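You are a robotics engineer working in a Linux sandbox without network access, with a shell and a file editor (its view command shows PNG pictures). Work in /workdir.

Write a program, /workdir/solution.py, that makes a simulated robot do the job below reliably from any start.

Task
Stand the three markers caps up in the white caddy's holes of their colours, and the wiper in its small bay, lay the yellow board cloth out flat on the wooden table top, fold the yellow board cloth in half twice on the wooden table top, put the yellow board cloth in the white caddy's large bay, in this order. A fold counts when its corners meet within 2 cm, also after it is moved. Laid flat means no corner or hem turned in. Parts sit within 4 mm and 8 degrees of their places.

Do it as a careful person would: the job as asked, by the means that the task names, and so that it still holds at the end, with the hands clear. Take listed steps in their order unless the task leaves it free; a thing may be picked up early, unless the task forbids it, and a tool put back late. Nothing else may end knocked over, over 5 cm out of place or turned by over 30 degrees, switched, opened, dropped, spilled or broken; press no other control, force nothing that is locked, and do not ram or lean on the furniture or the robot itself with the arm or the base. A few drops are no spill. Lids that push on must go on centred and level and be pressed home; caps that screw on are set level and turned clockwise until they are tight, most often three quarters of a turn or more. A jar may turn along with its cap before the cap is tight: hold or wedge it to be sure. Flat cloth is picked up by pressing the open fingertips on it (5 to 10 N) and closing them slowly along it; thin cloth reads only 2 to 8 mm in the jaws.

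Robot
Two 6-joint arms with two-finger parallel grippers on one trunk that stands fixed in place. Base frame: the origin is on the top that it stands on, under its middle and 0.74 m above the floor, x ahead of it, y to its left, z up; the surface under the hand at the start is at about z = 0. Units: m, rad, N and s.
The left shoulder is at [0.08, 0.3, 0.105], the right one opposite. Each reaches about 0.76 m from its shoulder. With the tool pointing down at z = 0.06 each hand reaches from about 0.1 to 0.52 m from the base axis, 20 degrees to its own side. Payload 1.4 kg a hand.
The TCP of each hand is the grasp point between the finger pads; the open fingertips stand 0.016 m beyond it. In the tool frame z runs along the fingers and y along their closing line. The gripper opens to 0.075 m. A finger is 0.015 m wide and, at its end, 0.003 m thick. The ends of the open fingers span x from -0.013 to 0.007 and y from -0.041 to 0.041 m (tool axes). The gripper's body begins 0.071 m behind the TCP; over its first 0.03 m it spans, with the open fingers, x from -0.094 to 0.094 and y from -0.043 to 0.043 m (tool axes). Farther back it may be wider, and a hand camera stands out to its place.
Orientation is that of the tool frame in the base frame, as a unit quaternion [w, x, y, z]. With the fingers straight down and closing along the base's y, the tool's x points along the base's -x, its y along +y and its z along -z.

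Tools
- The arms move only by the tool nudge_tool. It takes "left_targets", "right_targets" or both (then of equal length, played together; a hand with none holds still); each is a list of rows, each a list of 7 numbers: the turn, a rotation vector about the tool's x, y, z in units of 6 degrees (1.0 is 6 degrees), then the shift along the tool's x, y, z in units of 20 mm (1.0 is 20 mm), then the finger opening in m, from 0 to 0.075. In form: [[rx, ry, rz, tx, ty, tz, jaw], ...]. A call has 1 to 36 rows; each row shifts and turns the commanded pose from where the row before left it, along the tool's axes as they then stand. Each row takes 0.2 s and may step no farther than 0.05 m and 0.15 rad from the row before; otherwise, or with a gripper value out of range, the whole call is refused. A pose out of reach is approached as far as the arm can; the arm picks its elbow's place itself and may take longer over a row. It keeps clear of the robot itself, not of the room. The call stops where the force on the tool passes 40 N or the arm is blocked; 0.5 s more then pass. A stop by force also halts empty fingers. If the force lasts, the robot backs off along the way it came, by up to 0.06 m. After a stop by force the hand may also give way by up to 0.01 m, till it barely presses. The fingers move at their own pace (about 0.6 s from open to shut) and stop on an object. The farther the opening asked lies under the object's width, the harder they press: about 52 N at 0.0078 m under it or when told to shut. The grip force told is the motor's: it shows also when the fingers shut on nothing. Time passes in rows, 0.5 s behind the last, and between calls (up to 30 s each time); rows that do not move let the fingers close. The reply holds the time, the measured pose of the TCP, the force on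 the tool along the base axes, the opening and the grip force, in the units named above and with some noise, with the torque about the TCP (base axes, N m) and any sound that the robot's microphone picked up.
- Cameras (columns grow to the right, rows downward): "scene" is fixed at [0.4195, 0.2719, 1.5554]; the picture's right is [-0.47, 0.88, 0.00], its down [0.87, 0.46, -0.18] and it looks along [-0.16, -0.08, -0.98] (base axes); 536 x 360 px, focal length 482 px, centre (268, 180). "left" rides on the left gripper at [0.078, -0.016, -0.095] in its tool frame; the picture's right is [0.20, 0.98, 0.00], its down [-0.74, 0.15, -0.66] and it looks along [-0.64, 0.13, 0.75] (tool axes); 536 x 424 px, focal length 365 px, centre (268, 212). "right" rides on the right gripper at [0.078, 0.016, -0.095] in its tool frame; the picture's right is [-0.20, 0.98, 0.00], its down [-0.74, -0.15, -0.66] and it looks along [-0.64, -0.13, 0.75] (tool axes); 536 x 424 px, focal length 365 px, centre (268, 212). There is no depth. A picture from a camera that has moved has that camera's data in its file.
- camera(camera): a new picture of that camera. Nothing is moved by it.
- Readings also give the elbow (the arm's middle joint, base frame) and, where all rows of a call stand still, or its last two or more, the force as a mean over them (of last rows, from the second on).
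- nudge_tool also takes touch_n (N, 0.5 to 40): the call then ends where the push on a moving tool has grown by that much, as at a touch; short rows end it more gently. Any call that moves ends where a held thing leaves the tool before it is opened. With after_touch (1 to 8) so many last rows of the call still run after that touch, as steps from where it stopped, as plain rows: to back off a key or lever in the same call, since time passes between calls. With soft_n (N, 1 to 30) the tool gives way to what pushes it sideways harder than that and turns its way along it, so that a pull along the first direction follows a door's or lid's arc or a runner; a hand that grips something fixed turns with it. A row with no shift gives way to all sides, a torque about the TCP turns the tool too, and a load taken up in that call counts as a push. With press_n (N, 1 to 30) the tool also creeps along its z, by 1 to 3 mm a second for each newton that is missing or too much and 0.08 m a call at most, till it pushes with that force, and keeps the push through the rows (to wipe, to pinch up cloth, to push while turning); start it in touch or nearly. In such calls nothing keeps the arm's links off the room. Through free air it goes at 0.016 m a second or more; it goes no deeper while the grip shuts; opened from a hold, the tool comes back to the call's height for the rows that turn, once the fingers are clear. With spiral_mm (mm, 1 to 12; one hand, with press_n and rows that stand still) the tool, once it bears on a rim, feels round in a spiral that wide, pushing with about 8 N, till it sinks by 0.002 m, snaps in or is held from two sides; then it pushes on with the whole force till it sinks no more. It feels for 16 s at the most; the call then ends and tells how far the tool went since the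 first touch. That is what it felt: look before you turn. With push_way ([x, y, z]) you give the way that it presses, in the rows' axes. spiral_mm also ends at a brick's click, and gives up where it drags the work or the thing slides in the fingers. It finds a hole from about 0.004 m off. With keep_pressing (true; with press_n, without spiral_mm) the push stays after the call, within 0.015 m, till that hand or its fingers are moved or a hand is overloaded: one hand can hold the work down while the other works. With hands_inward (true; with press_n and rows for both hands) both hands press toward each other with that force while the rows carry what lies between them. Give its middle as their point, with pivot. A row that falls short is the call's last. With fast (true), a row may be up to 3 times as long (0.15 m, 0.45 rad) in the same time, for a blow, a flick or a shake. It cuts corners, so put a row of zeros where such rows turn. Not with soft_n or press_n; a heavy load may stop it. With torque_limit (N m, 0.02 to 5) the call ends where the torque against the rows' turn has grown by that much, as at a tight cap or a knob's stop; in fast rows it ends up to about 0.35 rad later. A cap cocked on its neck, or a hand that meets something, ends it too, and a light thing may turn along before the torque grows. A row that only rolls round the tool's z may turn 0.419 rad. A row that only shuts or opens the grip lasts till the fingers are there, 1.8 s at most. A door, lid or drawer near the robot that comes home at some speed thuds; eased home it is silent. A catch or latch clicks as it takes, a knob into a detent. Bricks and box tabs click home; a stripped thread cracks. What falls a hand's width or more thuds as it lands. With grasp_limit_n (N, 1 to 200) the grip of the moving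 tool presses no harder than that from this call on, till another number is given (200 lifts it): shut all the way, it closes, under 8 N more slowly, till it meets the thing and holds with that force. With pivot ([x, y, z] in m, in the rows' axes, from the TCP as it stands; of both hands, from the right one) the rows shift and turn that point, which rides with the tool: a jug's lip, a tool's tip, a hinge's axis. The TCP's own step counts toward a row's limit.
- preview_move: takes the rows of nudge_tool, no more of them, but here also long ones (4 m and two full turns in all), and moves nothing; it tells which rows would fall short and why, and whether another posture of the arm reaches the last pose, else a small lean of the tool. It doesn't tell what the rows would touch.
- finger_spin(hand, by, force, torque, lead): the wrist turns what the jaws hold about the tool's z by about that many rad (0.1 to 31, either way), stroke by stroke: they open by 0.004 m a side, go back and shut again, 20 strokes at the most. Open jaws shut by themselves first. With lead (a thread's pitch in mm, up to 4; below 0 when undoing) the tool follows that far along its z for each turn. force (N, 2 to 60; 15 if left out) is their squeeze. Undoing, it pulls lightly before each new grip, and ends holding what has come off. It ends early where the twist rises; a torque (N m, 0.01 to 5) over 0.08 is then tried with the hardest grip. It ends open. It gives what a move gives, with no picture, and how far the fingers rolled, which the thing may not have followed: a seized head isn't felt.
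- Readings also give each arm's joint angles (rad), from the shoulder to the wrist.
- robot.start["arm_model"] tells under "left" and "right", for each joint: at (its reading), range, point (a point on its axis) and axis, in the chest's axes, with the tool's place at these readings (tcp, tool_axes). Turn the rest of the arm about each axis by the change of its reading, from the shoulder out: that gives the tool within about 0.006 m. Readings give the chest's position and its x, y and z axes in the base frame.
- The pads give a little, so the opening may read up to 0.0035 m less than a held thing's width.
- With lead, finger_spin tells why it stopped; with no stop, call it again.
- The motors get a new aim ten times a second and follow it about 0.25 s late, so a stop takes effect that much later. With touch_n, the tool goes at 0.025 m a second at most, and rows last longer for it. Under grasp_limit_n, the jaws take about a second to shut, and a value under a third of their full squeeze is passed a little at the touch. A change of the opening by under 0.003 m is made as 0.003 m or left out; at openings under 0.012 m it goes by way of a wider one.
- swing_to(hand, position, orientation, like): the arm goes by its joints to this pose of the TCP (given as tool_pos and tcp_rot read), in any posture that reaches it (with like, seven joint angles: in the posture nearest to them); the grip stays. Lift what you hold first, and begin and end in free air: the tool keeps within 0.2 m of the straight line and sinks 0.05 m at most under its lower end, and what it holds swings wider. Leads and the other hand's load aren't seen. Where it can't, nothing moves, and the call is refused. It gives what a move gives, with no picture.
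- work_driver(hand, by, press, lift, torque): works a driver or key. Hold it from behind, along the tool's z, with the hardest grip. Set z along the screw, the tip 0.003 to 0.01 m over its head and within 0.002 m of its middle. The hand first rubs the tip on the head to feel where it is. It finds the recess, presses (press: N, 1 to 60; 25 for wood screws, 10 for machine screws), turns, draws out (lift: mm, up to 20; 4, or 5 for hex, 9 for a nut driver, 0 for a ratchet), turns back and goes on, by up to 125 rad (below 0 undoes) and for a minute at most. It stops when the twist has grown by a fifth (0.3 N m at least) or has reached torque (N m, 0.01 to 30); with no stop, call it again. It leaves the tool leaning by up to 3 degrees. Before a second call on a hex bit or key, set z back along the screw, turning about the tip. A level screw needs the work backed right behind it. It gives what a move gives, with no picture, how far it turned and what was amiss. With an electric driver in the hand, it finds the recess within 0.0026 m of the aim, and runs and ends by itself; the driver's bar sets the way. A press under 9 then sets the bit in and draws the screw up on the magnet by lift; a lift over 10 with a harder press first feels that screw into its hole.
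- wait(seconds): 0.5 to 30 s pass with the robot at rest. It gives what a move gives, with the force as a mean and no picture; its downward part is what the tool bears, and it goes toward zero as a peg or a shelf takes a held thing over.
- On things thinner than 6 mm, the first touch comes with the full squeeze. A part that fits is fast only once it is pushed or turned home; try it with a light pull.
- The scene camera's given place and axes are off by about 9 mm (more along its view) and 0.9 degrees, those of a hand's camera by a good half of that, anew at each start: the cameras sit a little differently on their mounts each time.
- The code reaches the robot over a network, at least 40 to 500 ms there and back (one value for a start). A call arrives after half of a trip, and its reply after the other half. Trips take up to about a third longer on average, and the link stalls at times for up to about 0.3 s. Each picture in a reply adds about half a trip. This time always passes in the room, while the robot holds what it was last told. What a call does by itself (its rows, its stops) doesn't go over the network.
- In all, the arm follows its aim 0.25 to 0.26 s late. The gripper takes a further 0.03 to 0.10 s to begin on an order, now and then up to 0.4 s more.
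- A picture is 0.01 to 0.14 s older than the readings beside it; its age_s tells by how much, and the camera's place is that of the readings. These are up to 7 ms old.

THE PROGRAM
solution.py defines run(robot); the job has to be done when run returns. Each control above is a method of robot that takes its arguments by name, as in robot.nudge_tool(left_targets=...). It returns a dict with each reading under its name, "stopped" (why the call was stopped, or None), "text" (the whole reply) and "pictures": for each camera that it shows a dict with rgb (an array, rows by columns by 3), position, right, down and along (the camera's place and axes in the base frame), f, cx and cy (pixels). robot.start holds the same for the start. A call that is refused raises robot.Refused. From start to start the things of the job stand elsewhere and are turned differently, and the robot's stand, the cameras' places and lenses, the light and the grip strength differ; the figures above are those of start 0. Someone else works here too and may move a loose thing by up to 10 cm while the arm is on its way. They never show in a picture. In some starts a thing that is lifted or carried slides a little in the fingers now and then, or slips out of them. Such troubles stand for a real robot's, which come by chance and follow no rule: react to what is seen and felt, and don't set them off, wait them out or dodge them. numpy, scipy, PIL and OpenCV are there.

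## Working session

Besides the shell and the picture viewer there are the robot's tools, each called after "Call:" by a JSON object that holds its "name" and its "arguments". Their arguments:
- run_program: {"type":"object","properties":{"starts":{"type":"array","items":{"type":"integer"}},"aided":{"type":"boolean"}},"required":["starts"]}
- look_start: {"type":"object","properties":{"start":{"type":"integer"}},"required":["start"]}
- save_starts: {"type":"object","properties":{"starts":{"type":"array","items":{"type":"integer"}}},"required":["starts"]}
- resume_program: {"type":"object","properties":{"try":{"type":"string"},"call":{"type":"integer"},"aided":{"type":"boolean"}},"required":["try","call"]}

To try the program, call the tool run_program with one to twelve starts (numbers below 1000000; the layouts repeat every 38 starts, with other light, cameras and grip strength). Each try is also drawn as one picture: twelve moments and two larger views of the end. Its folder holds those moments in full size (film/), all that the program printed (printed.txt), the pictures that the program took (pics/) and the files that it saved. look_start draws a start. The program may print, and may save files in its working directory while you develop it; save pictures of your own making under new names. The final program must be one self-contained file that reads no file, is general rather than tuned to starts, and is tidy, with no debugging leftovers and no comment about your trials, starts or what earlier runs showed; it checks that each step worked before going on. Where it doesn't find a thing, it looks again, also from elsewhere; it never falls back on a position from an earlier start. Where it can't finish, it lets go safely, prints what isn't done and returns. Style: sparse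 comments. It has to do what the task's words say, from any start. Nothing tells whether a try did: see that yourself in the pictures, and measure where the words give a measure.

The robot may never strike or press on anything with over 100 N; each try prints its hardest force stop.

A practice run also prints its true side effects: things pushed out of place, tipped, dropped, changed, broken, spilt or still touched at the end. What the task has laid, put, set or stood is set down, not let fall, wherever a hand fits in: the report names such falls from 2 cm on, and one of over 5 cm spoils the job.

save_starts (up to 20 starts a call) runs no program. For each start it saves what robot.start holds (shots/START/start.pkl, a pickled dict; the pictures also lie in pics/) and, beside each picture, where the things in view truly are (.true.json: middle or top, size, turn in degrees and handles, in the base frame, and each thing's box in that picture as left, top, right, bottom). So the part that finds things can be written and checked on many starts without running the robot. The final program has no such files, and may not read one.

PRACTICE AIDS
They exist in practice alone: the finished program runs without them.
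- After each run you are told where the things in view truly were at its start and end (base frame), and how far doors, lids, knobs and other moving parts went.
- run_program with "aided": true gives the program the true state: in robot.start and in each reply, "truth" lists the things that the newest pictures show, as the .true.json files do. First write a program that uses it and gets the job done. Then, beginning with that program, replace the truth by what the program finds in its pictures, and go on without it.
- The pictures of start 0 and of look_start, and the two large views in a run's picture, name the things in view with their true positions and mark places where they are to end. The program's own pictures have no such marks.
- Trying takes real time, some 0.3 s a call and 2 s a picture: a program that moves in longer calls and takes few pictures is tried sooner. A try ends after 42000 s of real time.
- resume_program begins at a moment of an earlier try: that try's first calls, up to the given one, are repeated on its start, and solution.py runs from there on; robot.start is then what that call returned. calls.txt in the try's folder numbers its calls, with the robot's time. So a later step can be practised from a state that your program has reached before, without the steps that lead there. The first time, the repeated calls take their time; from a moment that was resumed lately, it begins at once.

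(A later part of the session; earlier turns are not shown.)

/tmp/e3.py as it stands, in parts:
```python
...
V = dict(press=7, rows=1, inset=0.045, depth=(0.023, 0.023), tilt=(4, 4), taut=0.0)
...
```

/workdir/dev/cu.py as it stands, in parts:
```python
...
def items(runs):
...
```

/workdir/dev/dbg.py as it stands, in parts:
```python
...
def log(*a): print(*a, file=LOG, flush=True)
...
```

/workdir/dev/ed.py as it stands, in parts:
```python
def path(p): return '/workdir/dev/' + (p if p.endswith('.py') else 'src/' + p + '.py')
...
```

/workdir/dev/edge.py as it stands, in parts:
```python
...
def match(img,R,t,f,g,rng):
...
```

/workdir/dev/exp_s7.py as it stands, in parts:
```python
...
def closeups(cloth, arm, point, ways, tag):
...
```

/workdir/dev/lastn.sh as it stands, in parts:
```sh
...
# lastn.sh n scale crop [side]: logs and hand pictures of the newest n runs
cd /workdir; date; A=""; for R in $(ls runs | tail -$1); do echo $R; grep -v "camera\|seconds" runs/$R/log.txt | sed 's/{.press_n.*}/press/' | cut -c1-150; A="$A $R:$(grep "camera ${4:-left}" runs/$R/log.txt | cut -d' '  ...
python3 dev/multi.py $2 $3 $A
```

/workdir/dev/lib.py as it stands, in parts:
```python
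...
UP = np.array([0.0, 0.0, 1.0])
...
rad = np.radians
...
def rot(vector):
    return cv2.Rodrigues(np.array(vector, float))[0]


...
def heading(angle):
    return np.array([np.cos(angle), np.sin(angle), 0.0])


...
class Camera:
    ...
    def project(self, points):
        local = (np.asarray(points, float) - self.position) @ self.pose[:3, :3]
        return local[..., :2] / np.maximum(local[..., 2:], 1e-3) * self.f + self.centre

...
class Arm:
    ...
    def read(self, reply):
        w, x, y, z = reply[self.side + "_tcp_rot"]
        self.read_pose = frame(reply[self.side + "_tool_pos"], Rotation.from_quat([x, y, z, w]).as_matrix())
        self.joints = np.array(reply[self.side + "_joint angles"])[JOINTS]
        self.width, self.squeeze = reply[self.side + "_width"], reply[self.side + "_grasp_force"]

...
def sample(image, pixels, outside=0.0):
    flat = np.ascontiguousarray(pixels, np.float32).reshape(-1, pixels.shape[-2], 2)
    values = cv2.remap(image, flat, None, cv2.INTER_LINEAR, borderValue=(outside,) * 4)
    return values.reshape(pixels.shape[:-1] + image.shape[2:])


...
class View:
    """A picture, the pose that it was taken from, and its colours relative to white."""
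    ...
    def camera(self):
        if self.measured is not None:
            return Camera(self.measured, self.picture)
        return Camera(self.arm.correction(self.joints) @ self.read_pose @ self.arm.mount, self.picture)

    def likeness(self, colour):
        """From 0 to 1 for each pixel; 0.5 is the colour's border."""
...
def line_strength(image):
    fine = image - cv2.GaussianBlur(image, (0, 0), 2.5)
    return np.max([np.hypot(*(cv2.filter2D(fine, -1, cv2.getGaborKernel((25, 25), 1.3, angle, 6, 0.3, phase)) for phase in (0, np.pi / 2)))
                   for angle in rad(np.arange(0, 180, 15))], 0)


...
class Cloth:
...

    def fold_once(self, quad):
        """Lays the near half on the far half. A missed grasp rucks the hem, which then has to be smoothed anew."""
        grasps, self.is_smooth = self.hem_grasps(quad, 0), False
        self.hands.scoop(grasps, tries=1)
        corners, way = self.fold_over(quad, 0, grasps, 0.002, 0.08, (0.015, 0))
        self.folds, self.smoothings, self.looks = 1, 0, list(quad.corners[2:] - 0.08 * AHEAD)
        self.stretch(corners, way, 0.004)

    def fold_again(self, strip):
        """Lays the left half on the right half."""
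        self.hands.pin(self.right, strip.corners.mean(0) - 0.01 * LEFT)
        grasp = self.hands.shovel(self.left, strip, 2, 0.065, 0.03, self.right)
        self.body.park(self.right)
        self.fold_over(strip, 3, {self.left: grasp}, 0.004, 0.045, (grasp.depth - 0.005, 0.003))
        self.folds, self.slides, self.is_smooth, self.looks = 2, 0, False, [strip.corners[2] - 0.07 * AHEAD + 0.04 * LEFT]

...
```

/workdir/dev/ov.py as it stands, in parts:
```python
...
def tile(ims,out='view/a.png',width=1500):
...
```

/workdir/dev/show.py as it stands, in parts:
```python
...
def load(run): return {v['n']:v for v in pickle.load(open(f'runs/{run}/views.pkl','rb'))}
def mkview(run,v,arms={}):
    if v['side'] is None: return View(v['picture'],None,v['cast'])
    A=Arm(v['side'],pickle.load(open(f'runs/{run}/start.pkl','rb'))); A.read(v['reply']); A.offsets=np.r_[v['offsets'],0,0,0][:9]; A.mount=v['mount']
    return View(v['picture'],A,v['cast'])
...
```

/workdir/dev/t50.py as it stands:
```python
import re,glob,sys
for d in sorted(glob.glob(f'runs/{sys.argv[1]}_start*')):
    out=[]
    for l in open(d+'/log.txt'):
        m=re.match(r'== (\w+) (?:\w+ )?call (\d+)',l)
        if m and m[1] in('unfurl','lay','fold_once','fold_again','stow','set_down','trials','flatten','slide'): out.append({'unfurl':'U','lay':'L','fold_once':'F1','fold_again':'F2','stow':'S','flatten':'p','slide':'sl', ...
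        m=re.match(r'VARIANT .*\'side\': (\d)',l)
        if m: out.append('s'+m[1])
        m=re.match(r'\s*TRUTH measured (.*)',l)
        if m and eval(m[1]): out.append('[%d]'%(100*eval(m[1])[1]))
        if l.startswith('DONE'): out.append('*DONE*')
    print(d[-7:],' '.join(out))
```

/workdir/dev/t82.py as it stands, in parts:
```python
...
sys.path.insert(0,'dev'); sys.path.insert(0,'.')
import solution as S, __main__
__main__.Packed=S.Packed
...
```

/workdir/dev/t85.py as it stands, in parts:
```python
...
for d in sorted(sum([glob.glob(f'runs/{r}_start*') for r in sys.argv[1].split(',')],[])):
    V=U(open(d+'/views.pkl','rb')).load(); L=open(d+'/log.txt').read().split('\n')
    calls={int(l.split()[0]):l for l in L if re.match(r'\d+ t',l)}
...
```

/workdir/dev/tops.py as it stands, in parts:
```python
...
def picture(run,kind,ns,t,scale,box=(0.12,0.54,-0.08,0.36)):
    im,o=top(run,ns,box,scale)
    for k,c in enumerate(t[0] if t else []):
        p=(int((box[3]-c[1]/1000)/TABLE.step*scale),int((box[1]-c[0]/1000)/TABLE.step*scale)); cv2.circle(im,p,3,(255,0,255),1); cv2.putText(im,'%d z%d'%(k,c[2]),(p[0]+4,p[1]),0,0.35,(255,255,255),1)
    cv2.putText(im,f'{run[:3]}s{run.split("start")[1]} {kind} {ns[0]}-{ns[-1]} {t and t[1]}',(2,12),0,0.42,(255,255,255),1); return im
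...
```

```bash
cd /workdir && cat > dev/t86.py <<'EOF'
# collects close-ups with truth -> dev/closeups.pkl
import sys,re,glob,os; sys.path.insert(0,'dev'); from show import *
out=[]
for d in sorted(glob.glob('runs/0[78][0-9]_*')):
    if not os.path.exists(d+'/log.txt') or not os.path.exists(d+'/views.pkl'): continue
    L=open(d+'/log.txt').read().splitlines(); todo=[]
    for i,l in enumerate(L):
        m=re.match(r'  CLOSEUP (\w+) (\w) (\d+) \S+ \S+ (\[.*\])',l)
        if m and i+2<len(L):
            s=re.match(r'  SPREAD \w+ \w \d+ est (\S+) true (\S+) in (\S+)',L[i+2])
            t=re.match(r'  TRUTH closeup (.*)',L[i+1])
            if s and t and float(s[2])>0: todo.append((m[1],m[2],int(m[3]),np.array(eval(m[4]))/1000,heading(rad(float(s[3]))),float(s[1]),float(s[2]),np.array(eval(t[1])[0])/1000))
    if not todo: continue
    run=d[5:]; V=load(run)
    for tag,side,n,p,inw,est,true,C in todo:
        if n not in V: continue
        v=mkview(run,V[n])
        out.append(dict(run=run,n=n,tag=tag,side=side,point=p,inward=inw,est=est,true=true,C=C,jpg=cv2.imencode('.png',V[n]['picture']['rgb'])[1],pic={k:x for k,x in V[n]['picture'].items() if k!='rgb'},pose=v.camera.pose,clear=np.packbits(v.clear>0.5),cast=V[n]['cast']))
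pickle.dump(out,open('dev/closeups.pkl','wb'))
import collections; print(collections.Counter(o['tag'] for o in out))
for tag in ('fold_once','fold_again','stow'):
    print(tag,' '.join('%s/%d:%.0f/%.0f'%(o['run'][1:3]+o['run'][-4:].replace('t',''),o['n'],o['est'],o['true']) for o in out if o['tag']==tag and o['true']>16))
EOF
python3 dev/t86.py
```

```text
Counter({'fold_once': 182, 'fold_again': 75, 'stow': 49})
fold_once 80106/1255:12/27 80106/1257:5/29 80108/325:34/35 80108/1164:21/21 80111/1192:5/18 80113/907:20/20 80115/1048:12/20 84118/1352:38/34 84119/741:34/54 84120/559:18/18 84120/1159:4/24 84120/1161:19/18 84120/1282:29/20 84121/753:43/58 84121/878:24/33 84122/734:45/18 84123/860:6/16 84125/683:20/20 84125/1434:21/19 84127/308:34/36 84129/860:30/21 87130/450:51/47 87130/587:21/26 87131/293:30/47 87135/1164:9/24 87135/1166:5/22 87135/1343:41/50 87136/652:4/50 87136/1205:25/53 87139/1034:28/37
fold_again 78102/323:22/19 80106/699:51/31 80107/331:18/18 80107/1188:22/24 80109/433:26/27 80110/799:23/28 80113/468:23/22 80113/659:30/31 80113/1196:21/22 80114/334:16/16 80116/1359:8/36 84119/944:22/23 84119/958:18/23 84120/708:38/26 84120/725:30/21 84121/1046:10/19 84122/1586:18/16 84123/455:14/17 84123/676:18/20 84123/887:21/29 84123/901:22/29 84123/1333:25/23 84123/1345:24/23 84125/310:18/20 84125/954:27/23 84125/966:22/18 84127/591:30/27 84127/605:29/26 84129/693:32/25 84129/705:31/22 87132/326:25/26 87132/338:25/25 87135/681:35/31 87135/693:28/26 87135/967:12/26 87135/989:12/26 87135/1199:16/34 87135/1213:16/33 87136/687:16/47 87136/699:12/45 87137/490:20/23 87139/1293:18/24 87139/1307:16/17 87139/1604:46/31 87139/1616:18/18 87140/325:41/22 87140/558:17/19 87140/572:18/17 87141/872:18/20 87141/886:18/20 87141/1042:32/22 87141/1056:12/17 87141/1697:28/27 87141/1709:20/22
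stow 78102/355:22/24 80116/1384:51/37 87135/1037:19/19 87136/725:10/45 87136/727:10/45 87141/1093:15/20 87141/1095:15/20
```

```bash
cd /workdir && cat > dev/cu.py <<'EOF'
import sys; sys.path.insert(0,'dev'); from show import *
D=pickle.load(open('dev/closeups.pkl','rb'))
def name(o): return o['run'][1:3]+o['run'][-4:].replace('t','')+'/%d'%o['n']
BY={name(o):o for o in D}
def viewof(o):
    pic=dict(o['pic'],rgb=cv2.imdecode(o['jpg'],1)); v=View(pic,None,o['cast']); v.measured=o['pose']
    v.clear=np.float32(np.unpackbits(o['clear'])[:v.clear.size].reshape(v.clear.shape)); return v
def rect(o,lo=-0.03,hi=0.062):
    v=viewof(o); corner,inward=o['point'],o['inward']
    steps=np.arange(lo,hi,0.0005)
    cells=corner+steps[:,None,None]*(rot(rad(45)*UP)@inward)+steps[:,None]*(rot(rad(-45)*UP)@inward)
    return v,cells,v.camera.project(cells)
def panel(o,s=2):
    v,cells,px=rect(o); clear=sample(v.clear,px)>0.99
    cloth=ndimage.binary_opening(clear&(sample(v.likeness('yellow'),px)>0.5))
    g=sample(v.log[...,:2].mean(2),px); st=line_strength(g); lv=np.percentile(st[cloth],25)
    rgb=sample(v.picture['rgb'],px).astype(float); rgb=np.clip(rgb*min(2,210/np.percentile(rgb,98)),0,255).astype(np.uint8)
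    a=np.clip((g-np.median(g[cloth]))*500+128,0,255).astype(np.uint8)
    b=np.clip(st/lv*40,0,255).astype(np.uint8); B=np.dstack([b,b,b]); B[st>2.6*lv,2]=0
    im=cv2.resize(np.hstack([rgb,np.dstack([a]*3),B]),None,fx=s,fy=s,interpolation=cv2.INTER_CUBIC)
    cv2.putText(im,'%s %.0f/%.0f'%(name(o),o['est'],o['true']),(4,14),0,0.5,(255,255,255),1); return im
if __name__=='__main__':
    tile([panel(BY[k],float(sys.argv[1])) for k in sys.argv[2:]],width=1660)
EOF
python3 dev/cu.py 1.5 87136/652 80106/1255 80106/1257 80115/1048 84120/1159 87135/1164 87135/1166 87136/1205 84119/741 87131/293
```

```text
(no output)
```

View /workdir/view/a.png

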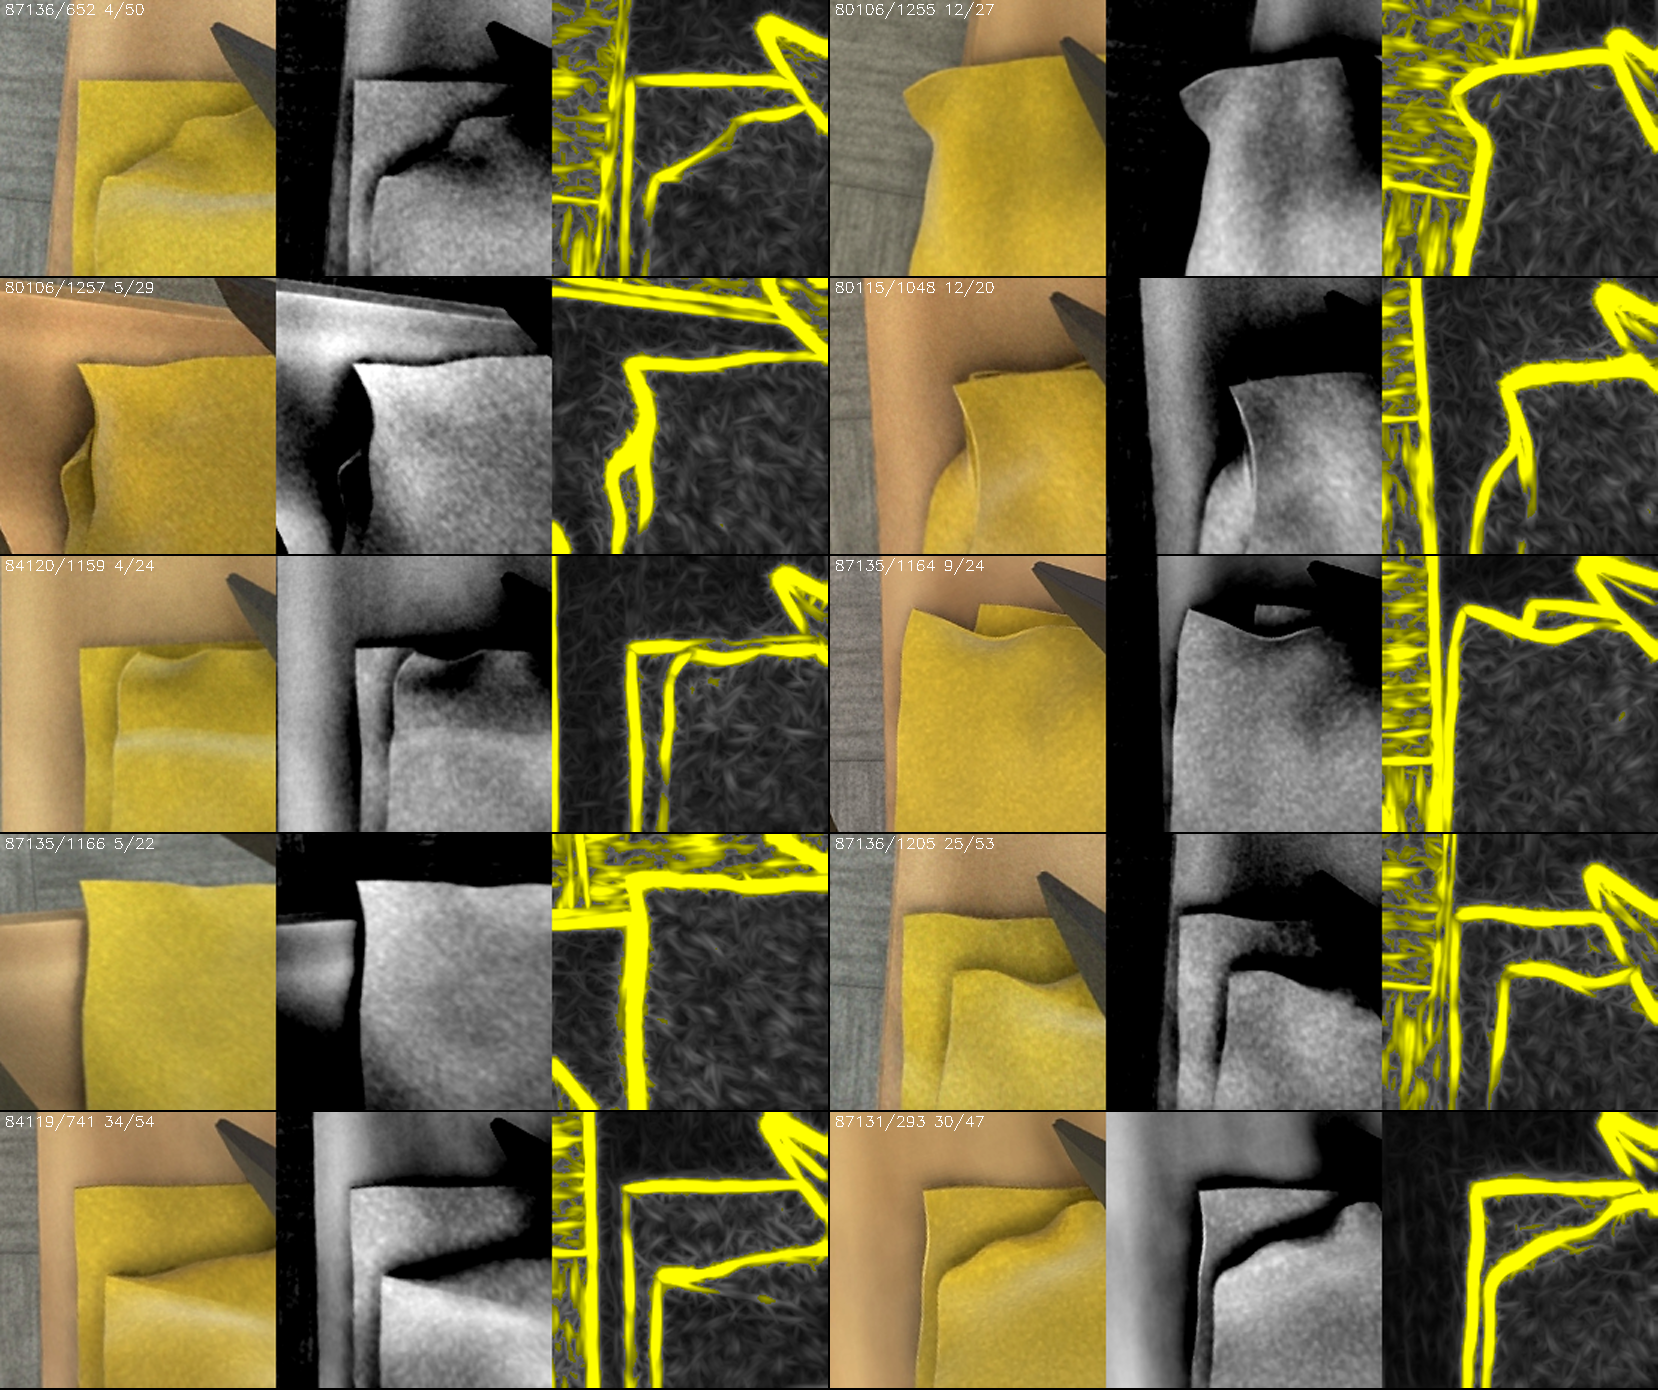

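```bash
cd /workdir && cat dev/t79.py; python3 dev/t79.py 087; cat dev/t80.py; python3 dev/t80.py 087
```

```text
# fold 2 (shovel): drag during the sweep, hold position, landing
import re,glob,sys,numpy as np
for d in sorted(sum([glob.glob(f'runs/{r}_start*') for r in sys.argv[1].split(',')],[])):
    row=None; f=lambda v:'%4d%4d%3d'%tuple(v)
    for l in open(d+'/log.txt'):
        if l.startswith('VARIANT'): V=eval('dict(%s)'%l[8:-10])
        if l.startswith('== '):
            if row and 'shut' in row: print(row)
            row=None
            if l.startswith('== fold_once'):
                C=np.array(last[0]); o=np.argsort(C[:,0]); order=sorted(o[:2],key=lambda k:-C[k,1])+sorted(o[2:],key=lambda k:C[k,1])
            if l.startswith('== fold_again'): B=np.array(last[0])[order]; row='%s %4s d%s FL%s FR%s'%(d[-3:],l.split()[3],V.get('depth'),f(B[3]),f(B[2])); n=0
        m=re.match(r'\s*TRUTH ([\w ]+?) (\[.*)',l)
        if m and eval(m[2]):
            last=eval(m[2]); C=np.array(last[0])
            if row and m[1]=='shut': S=C[order]; row+=' drag%s hold%4d%4d'%(f(S[3]-B[3]),*(tips-S[3])[:2])
            if row and m[1]=='measured' and '->' not in row: S=C[order]; row+=' -> NL%s FL%s FRmoved%s'%(f(S[0]-S[2]),f(S[3]-S[2]),f(S[2]-B[2]))
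            if row and m[1]=='sight' and n==2: row+=' land%4d%4d est%4d%4d'%(*(tips-C[order][2])[:2],*(est-C[order][2])[:2])
        m=re.match(r'\s*SHUT \w+ (\d+) (\[.*\]) w(.*)',l)
        if m and row: tips=np.array(eval(m[2])); row+=' shut%s w%s'%(m[1],m[3])
        m=re.match(r'\s*SIGHT l (\d+) tips (\[.*?\]) corner (\[.*?\])',l)
        if m and row: tips=np.array(eval(m[2])); est=np.array(eval(m[3])); n+=1
130 1290 d24 FL 461 253  2 FR 446 -41  2 shut1302 w2.7 drag   4  -6  1 hold -73 -23 land -69  26 est  -1  -4 -> NL   4  -6 10 FL   4   1 15 FRmoved  -1  -2 -1
131  460 d24 FL 478 227  7 FR 467 -68  2 shut473 w2.3 drag   4  -4  1 hold -73 -25 land -71  29 est  -1   1 -> NL  -4   1  3 FL  -1   2  4 FRmoved  -3   1 -1
131  715 d24 FL 477 264  3 FR 476 -33  1 shut726 w2.3 drag   6  -6  6 hold -75 -25 land -66  31 est   3   0 -> NL   5  -1  6 FL   7   4  7 FRmoved   0  -4  0
131 1163 d24 FL 467 272  4 FR 470 -23  9 shut1174 w2.3 drag   5  -6  2 hold -73 -26 land -64  28 est   6  -1 -> NL   2  -3  3 FL   8   7  7 FRmoved   2  -3 -6
132  294 d24 FL 485 274  1 FR 472 -22  1 shut305 w3.2 drag  11  -7  0 hold -82 -17 land -67  36 est  -2   0 -> NL   9   8 10 FL  18  16  9 FRmoved  -1  -5  0
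135  649 d21 FL 478 264  1 FR 468 -34  2 shut660 w2.4 drag   4  -5  3 hold -68 -25 land -75  27 est  -7  -2 -> NL -13  -4 11 FL -15   6 26 FRmoved   0   0 -1
135  933 d21 FL 466 272  1 FR 516 -16 -2 shut944 w2.4 drag  15  -7  0 hold -72 -36 land -70   8 est   3  -1 -> NL   7  -3  7 FL   6   3 25 FRmoved   5  -9 -6
135 1166 d21 FL 465 281  1 FR 492 -12  1 shut1178 w3.1 drag   8 -11 19 hold -52 -28 land -63  22 est   6  -6 -> NL  17 -10 11 FL  -9  -8 12 FRmoved  -2 -19  0
136  285 d24 FL 479 267  1 FR 471 -29  5 shut297 w2.7 drag  43 -54 -1 hold-113  24 land -68  32 est  -1   1 -> NL  38  40 -4 FL  56  69 -9 FRmoved -10 -12  0
136  654 d24 FL 496 267  1 FR 475 -24  1 shut666 w3.3 drag   6  -5  1 hold -77 -20 land -75  34 est -12  -5 -> NL -37  27  9 FL   4   9 14 FRmoved   3 -10  0
137  455 d21 FL 481 247  1 FR 437 -47  1 shut467 w2.6 drag   3  -5  3 hold -71 -17 land -63  31 est   2  -3 -> NL   1   3  5 FL   3  10 20 FRmoved   1  -1  0
137 1010 d21 FL 485 299  1 FR 468   7  7 shut1021 w2.6 drag  34 -37  1 hold-107  11 land -68  24 est   3  -5 -> NL  19  63 -7 FL  48  55-14 FRmoved  -3  -5  1
138  467 d21 FL 473 270  5 FR 469 -26  5 shut479 w2.6 drag   3  -5  2 hold -76 -23 land -71  21 est  -2   0 -> NL   3  -4  2 FL   7   4  4 FRmoved   0   0 -4
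138  772 d21 FL 462 284  1 FR 475 -12  2 shut783 w3.0 drag   2  -1  0 hold -72 -28 land -70  24 est   0  -1 -> NL   4  -2  0 FL   2   4 10 FRmoved   0  -4 -1
138 1023 d21 FL 477 262 11 FR 473 -31  3 shut1035 w2.6 drag   3  -5  0 hold -72 -24 land -72  19 est  -4  -7 -> NL  -2  -5  4 FL  -2  -2  6 FRmoved   2  -3 -1
138 1322 d21 FL 464 271  1 FR 471 -26  1 shut1334 w3.3 drag   6  -5  2 hold -78 -30 land -76  21 est  -5  -2 -> NL  -1  -4 11 FL   7   0 12 FRmoved   0  -1  0
139 1260 d21 FL 497 247  1 FR 480 -45  1 shut1272 w2.3 drag  -1  -5  1 hold -59 -13 land -61  25 est   3  -1 -> NL   2  -2  6 FL  -6  11 21 FRmoved   0  -7  1
139 1571 d21 FL 492 258  1 FR 469 -34  8 shut1583 w2.3 drag   4  -2  0 hold -67 -19 land -57  24 est   7  -4 -> NL  12   2  7 FL  -4  14 27 FRmoved   1  -7 -5
140  290 d21 FL 488 282  1 FR 474 -15  2 shut302 w3.1 drag   4  -4  0 hold -72 -24 land -68  26 est  -2  -1 -> NL   6   0  4 FL   5   4 21 FRmoved   1  -2  0
140  523 d21 FL 490 276  1 FR 462 -20  1 shut535 w2.4 drag   2  -3  0 hold -74 -18 land -70  32 est  -6  -1 -> NL   1   7  7 FL   3  10 16 FRmoved   0  -1  0
140  718 d21 FL 488 270  1 FR 477 -25  1 shut729 w2.4 drag   4  -4  0 hold -73 -22 land -69  24 est  -1  -3 -> NL  -4  -3  4 FL   3   0 11 FRmoved   1  -5  0
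140 1032 d21 FL 485 267  1 FR 483 -29  4 shut1043 w2.4 drag   4  -2  2 hold -72 -25 land -72  24 est  -3   0 -> NL   1  -2  3 FL   3   1  4 FRmoved   1  -3 -1
140 1315 d21 FL 481 281  1 FR 481 -17  2 shut1326 w2.6 drag   4  -3  3 hold -75 -28 land -73  25 est  -4  -1 -> NL   2  -4  3 FL   1  -1  7 FRmoved   1   1 -1
141  837 d24 FL 485 274  3 FR 469 -21  1 shut849 w2.8 drag   8  -6  5 hold -76 -24 land -57  28 est   8  -3 -> NL  19   5  6 FL  16   5  8 FRmoved  -1  -1  0
141 1009 d24 FL 486 262  1 FR 474 -32  4 shut1021 w2.5 drag   5  -5  2 hold -77 -26 land -71  23 est  -1  -3 -> NL   1  -3  8 FL   2   5 21 FRmoved   0   0 -1
141 1665 d24 FL 479 263  1 FR 472 -31  1 shut1676 w2.5 drag   6  -5  5 hold -69 -24 land -74  21 est  -3  -4 -> NL -10  -6 12 FL -11   0 25 FRmoved   1   1  0
# fold 1: scoops, widths at landing, corner offsets at landing and after the stroke
import re,glob,sys,numpy as np
for d in sorted(sum([glob.glob(f'runs/{r}_start*') for r in sys.argv[1].split(',')],[])):
    row=None; f=lambda v:'%4d%4d%3d'%tuple(v); hist=[]
    for l in open(d+'/log.txt'):
        if l.startswith('SCOOP'):
            s=eval(l[6:])
            if row: sc[s['arm']].append(s)
            elif s['held']: hist.append(s)
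        if l.startswith('== '):
            if row and 'res' in R:
                for a,(i,j) in zip('lr',((0,3),(1,2))):
                    e=R['res'][i]-R['res'][j]; bad=np.linalg.norm(e)>15.5
                    if bad or len(sys.argv)>2:
                        print(row,a,'*' if bad else ' ','k%d z%2d'%(order[i]%2,Z[i,2]),'tries',len(sc[a]),'d%d gap%4.1f w%.1f'%(sc[a][-1]['depth'],sc[a][-1]['true_gap'],sc[a][-1]['w']),'wl',W.get(a),
                          'over',f(R['s'][0][i]-T[a][0]),'landed',f(R['s'][-1][i]-T[a][-1]) if len(R['s'])>2 else '','tips',f(T[a][-1]-R['s'][-1][j]),'res',f(e))
            row=None
            if l.startswith('== fold_once'): row='%s %4s'%(d[-3:],l.split()[3]); sc=dict(l=[],r=[]); R=dict(s=[]); Z=FLAT; W={}; T=dict(l=[],r=[])
        m=re.match(r'\s*TRUTH FLAT (\[.*)',l)
        if m and eval(m[1]): C=np.array(eval(m[1])[0]); o=np.argsort(C[:,0]); order=sorted(o[:2],key=lambda k:-C[k,1])+sorted(o[2:],key=lambda k:C[k,1]); FLAT=C[order]
        if not row: continue
        m=re.match(r'\s*TRUTH ([\w ]+?) (\[.*)',l)
        if m and eval(m[2]):
            C=np.array(eval(m[2])[0])
            if m[1]=='FLAT': o=np.argsort(C[:,0]); order=sorted(o[:2],key=lambda k:-C[k,1])+sorted(o[2:],key=lambda k:C[k,1]); R['flat']=C[order]
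            if m[1]=='sight': R['s'].append(C[order])
            if m[1]=='measured' and R['s']: R.setdefault('res',C[order])
        m=re.match(r'\s*SIGHT (\w) (\d+) tips (\[.*?\]) corner (\[.*?\])',l)
        if m: T[m[1]].append(np.array(eval(m[3])))
        if len(R['s'])<4:
            for a,w in re.findall(r' ([lr])\d+ \[.*?\] w([\d.]+)',l): W[a]=w
130  414 l * k1 z 6 tries 1 d16 gap 9.8 w1.5 wl 1.5 over   21  13-14 landed   -2   4-10 tips  -19 -52  9 res  -24 -40 -1
130  414 r * k0 z 1 tries 1 d16 gap 8.7 w1.7 wl 1.7 over   -5 -41  2 landed   12 -35 10 tips  -23  49 11 res   -7   5 14
130  552 r * k1 z 1 tries 1 d16 gap10.1 w1.9 wl 1.9 over  -29 -26  7 landed  -25  -6  8 tips  -23  46  9 res  -12  12 20
131  256 l * k1 z18 tries 1 d16 gap 9.9 w0.4 wl 0.4 over    4   4-21 landed   -5   3 -7 tips  -19 -47  4 res  -28 -37 -4
135 1129 l * k1 z16 tries 1 d16 gap 9.1 w1.4 wl 1.4 over    7  41 16 landed   26  28 13 tips  -19 -58  9 res   24  -1  0
135 1129 r * k0 z 3 tries 1 d16 gap10.2 w1.4 wl 1.4 over   11 -36  6 landed    9 -27 23 tips  -23  35 11 res   21   1 -5
135 1304 r * k1 z12 tries 1 d16 gap11.0 w0.7 wl 0.5 over   15  -8-19 landed   -9  -2-14 tips  -22  44 13 res  -33  37  2
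136  455 r * k1 z 2 tries 1 d16 gap 9.3 w1.5 wl 1.5 over   -5 -31 23 landed    2 -30 25 tips  -17  54 10 res   19  17  2
136  619 l * k1 z 9 tries 1 d16 gap 9.6 w1.6 wl 1.6 over   14   0-20 landed   -5   0-11 tips  -27 -38  8 res  -32 -38  1
136 1170 l * k1 z13 tries 1 d16 gap 9.4 w1.6 wl 1.6 over   13  -1-11 landed    7   1 -5 tips  -31 -41  6 res  -29 -44 -1
137  973 l * k1 z 5 tries 1 d16 gap 9.0 w1.7 wl 1.7 over   22  29  7 landed   18  18 -3 tips  -25 -49  8 res   -9 -13  2
139  997 r * k1 z11 tries 1 d16 gap10.1 w1.6 wl 1.6 over   21 -11 -1 landed   14 -15 -8 tips  -28  50 10 res  -19  32 -1
141  578 l * k1 z 1 tries 1 d16 gap 8.5 w0.6 wl 0.6 over   18   2-15 landed    4   1 -6 tips  -29 -44 10 res  -21 -35  3
141  578 r * k0 z 1 tries 1 d16 gap 9.5 w1.5 wl 1.5 over  -14 -32  6 landed   13 -17 41 tips  -22  44 -2 res   27  22  4
```

```bash
cd /workdir && python3 dev/cu.py 1.5 80116/1359 84121/1046 87135/967 87135/989 87135/1199 87135/1213 87141/1056 87141/1093 87141/1095 87135/1037; python3 dev/t50.py 087
```

```text
tart130 [28] U L [59] U L [48] U L [87] L [96] [99] L [98] [100] L [98] [99] F1 [51] U L [88] L [97] [99] F1 [52] U L [63] U L [92] L [99] [98] L [98] [98] L [97] [98] L [98] [99] L [94] [98] L [97] x [98] U L x [26] U x [31] U x [21] U L [83] L [98] [98] F1 x [97] [99] F1 [51] F2 [26] S [26] *DONE*
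tart131 [28] U L [30] U L [82] L [98] [100] F1 [51] U L [89] L [99] [98] F1 x [98] [99] F1 [51] F2 [25] U L [37] U x [30] U L [84] L [98] [99] F1 [50] F2 [26] S [26] *DONE* [26] U L [61] U L [83] L [99] [99] L [97] [98] L [100] [100] L [99] [99] L [100] [99] L [99] [99] F1 [50] F2 [27] S [27] *DONE* [27] U x [17] U x [15] U L [60] U L x
tart132 [28] U L [78] L x [98] [99] F1 [51] F2 [26] p [27] U L [90] L [97] L x [36] U L [81] L [97] [99] L [96] [97] L x [20] U L [47] U L [62] U x [34] U L [42] U L [84] L [98] [98] L [95] [98] L [97] [98] L [99] L [96] [98] L [96] [99] U L [82] L [92] L x [78] U x [28] U x x
tart133 [28] U L [78] L x [98] [99] L [100] [100] F1 x [100] x [36] U L x [27] U L [61] U L x [28] U L [90] L x [23] U L [89] L [99] [97] L [99] [100] L x [28] U L [72] L [92] U x [33] U x [31] U x [21] U x [24] U x [42] U L [73] U L [87] x [86] L [79] U L [97] [97] L x [22] U x [27] U L [87] L [96] L [78] U L [85] L x x
tart134 [28] U L [69] L [73] L x x
tart135 [28] U L [54] U x [35] U L [86] L [94] [96] x [96] U x [96] x [96] U L [46] U x [33] U L [81] L [98] [98] F1 [52] F2 [27] p [27] U x [28] U L [75] L [91] L [98] [99] F1 [48] F2 [26] S x [26] S [26] sl [26] sl [26] U L [85] L [98] [99] F1 [53] F2 [28] p [28] U L [81] L [98] [98] F1 [50] U L [70] L x [70] L x [68] U L x
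tart136 [28] U L [70] L [78] L [88] L [98] [100] F1 [51] F2 [31] U L [62] U L [88] L [98] [100] F1 [52] U L [84] L [97] [99] F1 [51] F2 [27] p [27] S [27] *DONE* [27] U L [59] U L [79] L [97] [98] x [98] [98] L [98] [99] L [94] [98] L [98] [98] L [95] [98] L x [98] [98] L [97] [98] F1 [50] U L [87] L [97] [97] L [97] [99] F1 x [98] L [97] L [97] [98] L [98] [98] F1 x [98] [100] L x
tart137 [28] U L [84] L [94] [96] x [96] [97] L [100] [100] F1 [51] F2 [26] p [26] S [26] *DONE* [26] U x [32] U L [80] L [100] [100] L [99] [100] L [99] [98] L [99] L [98] [99] L [93] U L [77] x [77] L [97] [99] F1 [51] F2 [28] U x [28] U L [28] U x [19] U L [90] L [96] [97] L [95] [98] L [99] [97] L [98] [98] L x
tart138 [28] U L [73] L [98] x [98] L [98] [100] L [100] [100] L [98] [100] L [99] [100] F1 [49] F2 [27] S [26] *DONE* [26] U L [60] U L [65] U L [84] L [98] [100] F1 [52] F2 [27] S [27] sl [27] *DONE* [27] U L x [50] U L [79] L [97] [99] F1 [51] F2 [27] S [27] *DONE* [27] U L [52] U L [74] L [99] [98] x [99] [99] F1 [52] F2 [27] S [27] sl [27] *DONE*
tart139 [28] U L [26] U L x [27] U L [78] L x [25] U L [50] U L [88] L [99] [99] F1 [50] U L [76] L [93] L [93] L x [28] U L [90] L [98] [97] L [98] [97] L [97] [99] F1 [50] U L [93] L [95] [96] L [98] L [98] L [99] L [100] [99] F1 [51] F2 [26] p [26] S [26] *DONE* [26] U L [40] U L [84] L [97] [98] L [99] [99] F1 [51] F2 [25] p [28] U x x
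tart140 [28] U L [69] L [84] L [100] [100] F1 [51] F2 [26] p [26] S [27] sl [27] *DONE* [27] U L [93] L x [100] [100] F1 [51] F2 [26] p [26] U L [86] L [98] [99] F1 [51] F2 [24] S [26] *DONE* [26] U x [27] U L [43] U L [64] L [95] [98] F1 [53] F2 [27] S [26] *DONE* [26] U L [50] U L [69] U L [86] L [97] [98] F1 [50] F2 [27] S [26] *DONE*
tart141 [28] U L [73] L x [32] U L [88] L [99] [100] F1 [50] U L [92] L [98] [99] L [96] [99] L [99] [100] F1 [50] F2 [27] p [27] U L [85] L [98] [99] F1 [51] F2 [26] p [26] S [26] sl [26] *DONE* [26] U L [59] U L [64] U L [63] U x [33] U L [93] [97] x [96] [96] L [96] [97] L [97] [98] L [99] [99] x [96] [99] F1 [52] F2 [27] p [26] U L x
```

View /workdir/view/a.png

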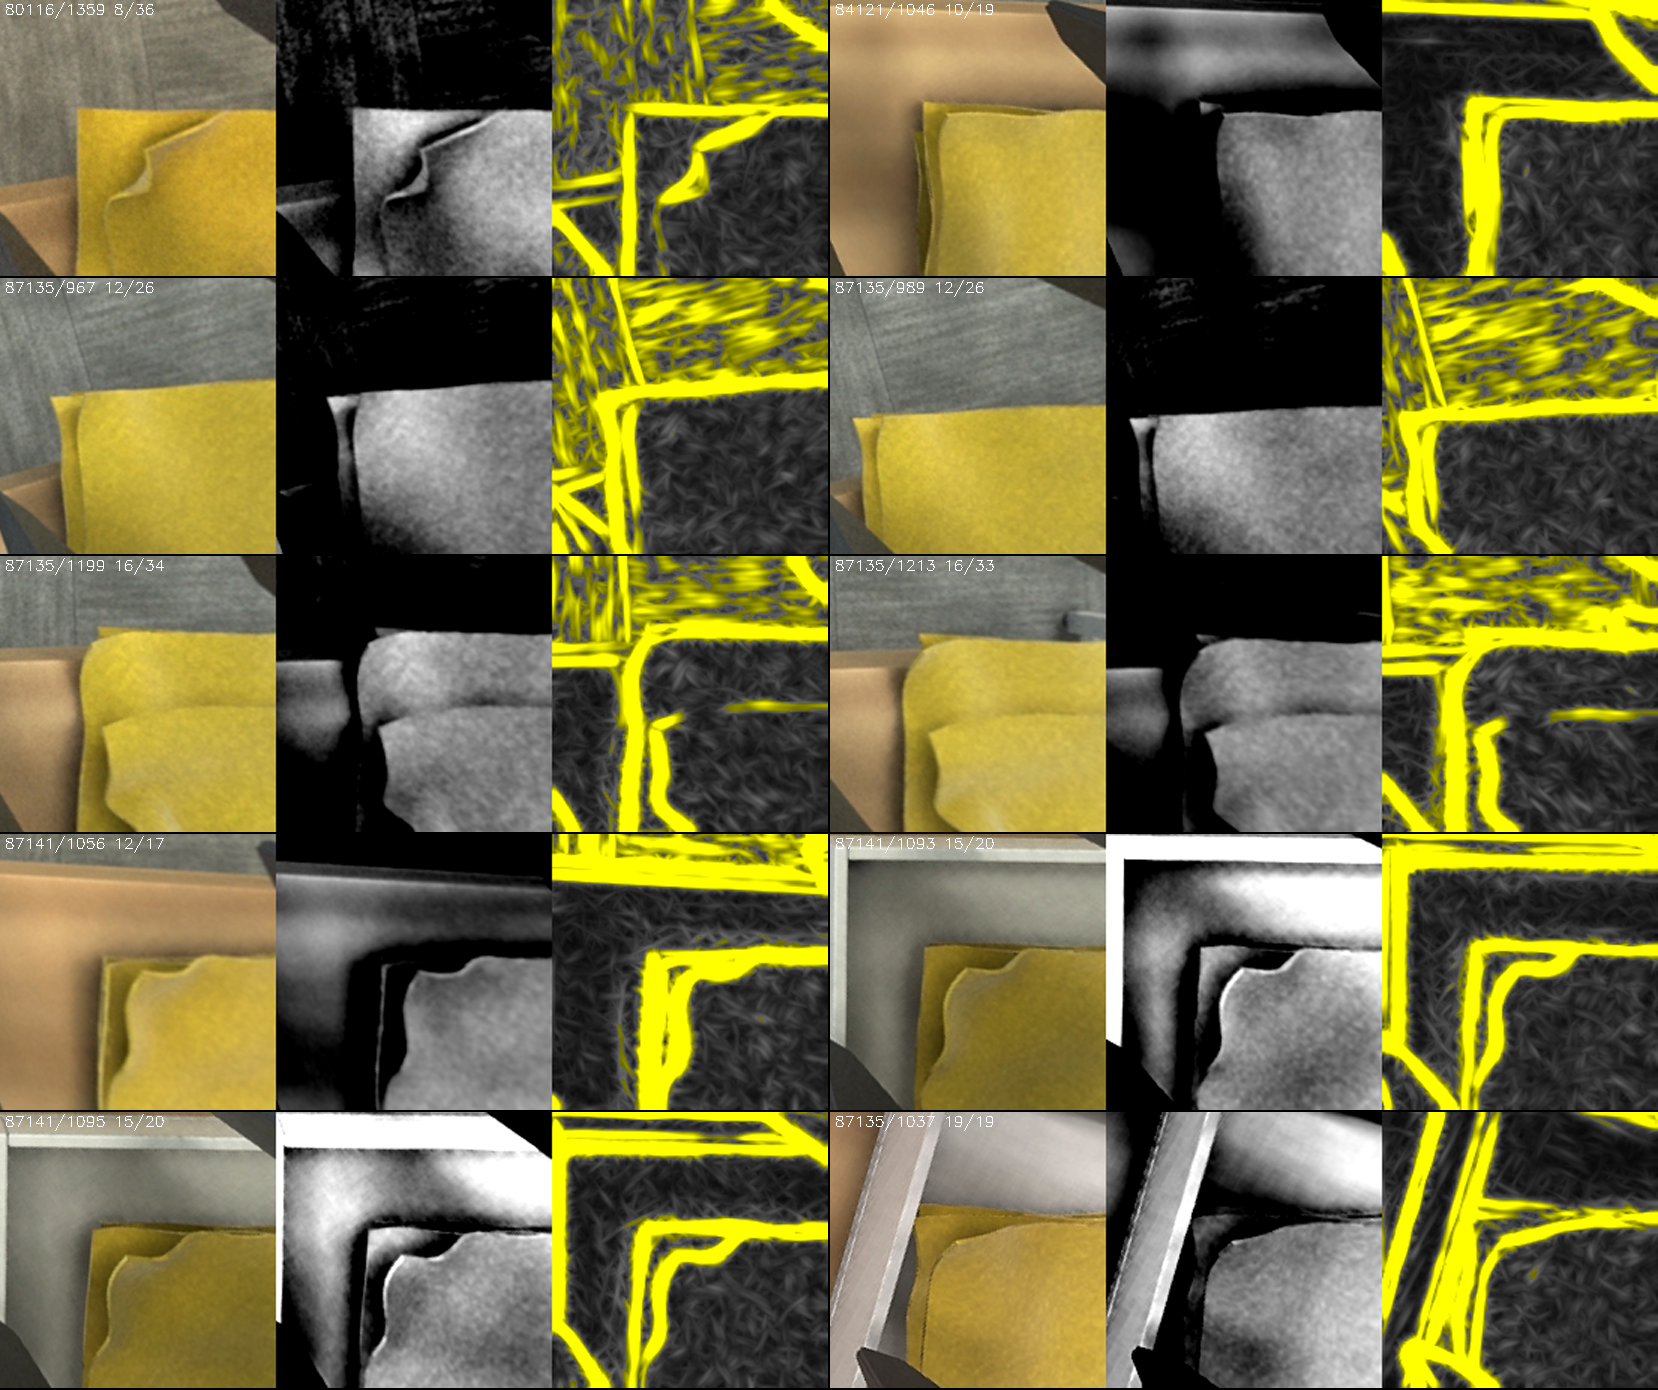

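```bash
cd /workdir && for s in 132 133 135 ; do echo "--- $s"; grep -h '!!' runs/087_start$s/log.txt | sed 's/\[.*//' | cut -c1-110 | sort | uniq -c | sort -rn; done; echo ALL; cat runs/087_*/log.txt | grep '!!' | sed 's/\[.*//' | cut -c1-90 | sort | uniq -c | sort -rn
```

```text
--- 132
      4   !! carry the cloth slipped out
      2   !! hover an arm was stopped on its way: the arm fell short
      1   !! put_away time
      1   !! catch the hanging corner was not caught
--- 133
      8   !! carry the cloth slipped out
      5   !! hover an arm was stopped on its way: the arm fell short
      1   !! spread the fingers closed on nothing
      1   !! put_away time
      1   !! hover the cloth has moved
      1   !! fold_once the fingers closed on nothing
--- 135
      3   !! hover the cloth has moved
      3   !! hover an arm was stopped on its way: the arm fell short
      2   !! carry the left hand cannot reach 
      1   !! shovel the cloth has moved
      1   !! put_away time
ALL
     21   !! carry the cloth slipped out
     17   !! hover an arm was stopped on its way: the arm fell short
      8   !! seat_wiper the wiper did not go in
      8   !! put_away time
      6   !! hover the cloth has moved
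      5   !! fold_once the fingers closed on nothing
      5   !! catch the hanging corner was not caught
      4   !! spread the fingers closed on nothing
      2   !! carry the left hand cannot reach 
      2   !! carry the arm fell short
      1   !! shovel the cloth has moved
      1   !! search the cloth was not found
      1   !! carry stopped in row 2 (left hand): the arm was blocked (arm near the other arm); the
```

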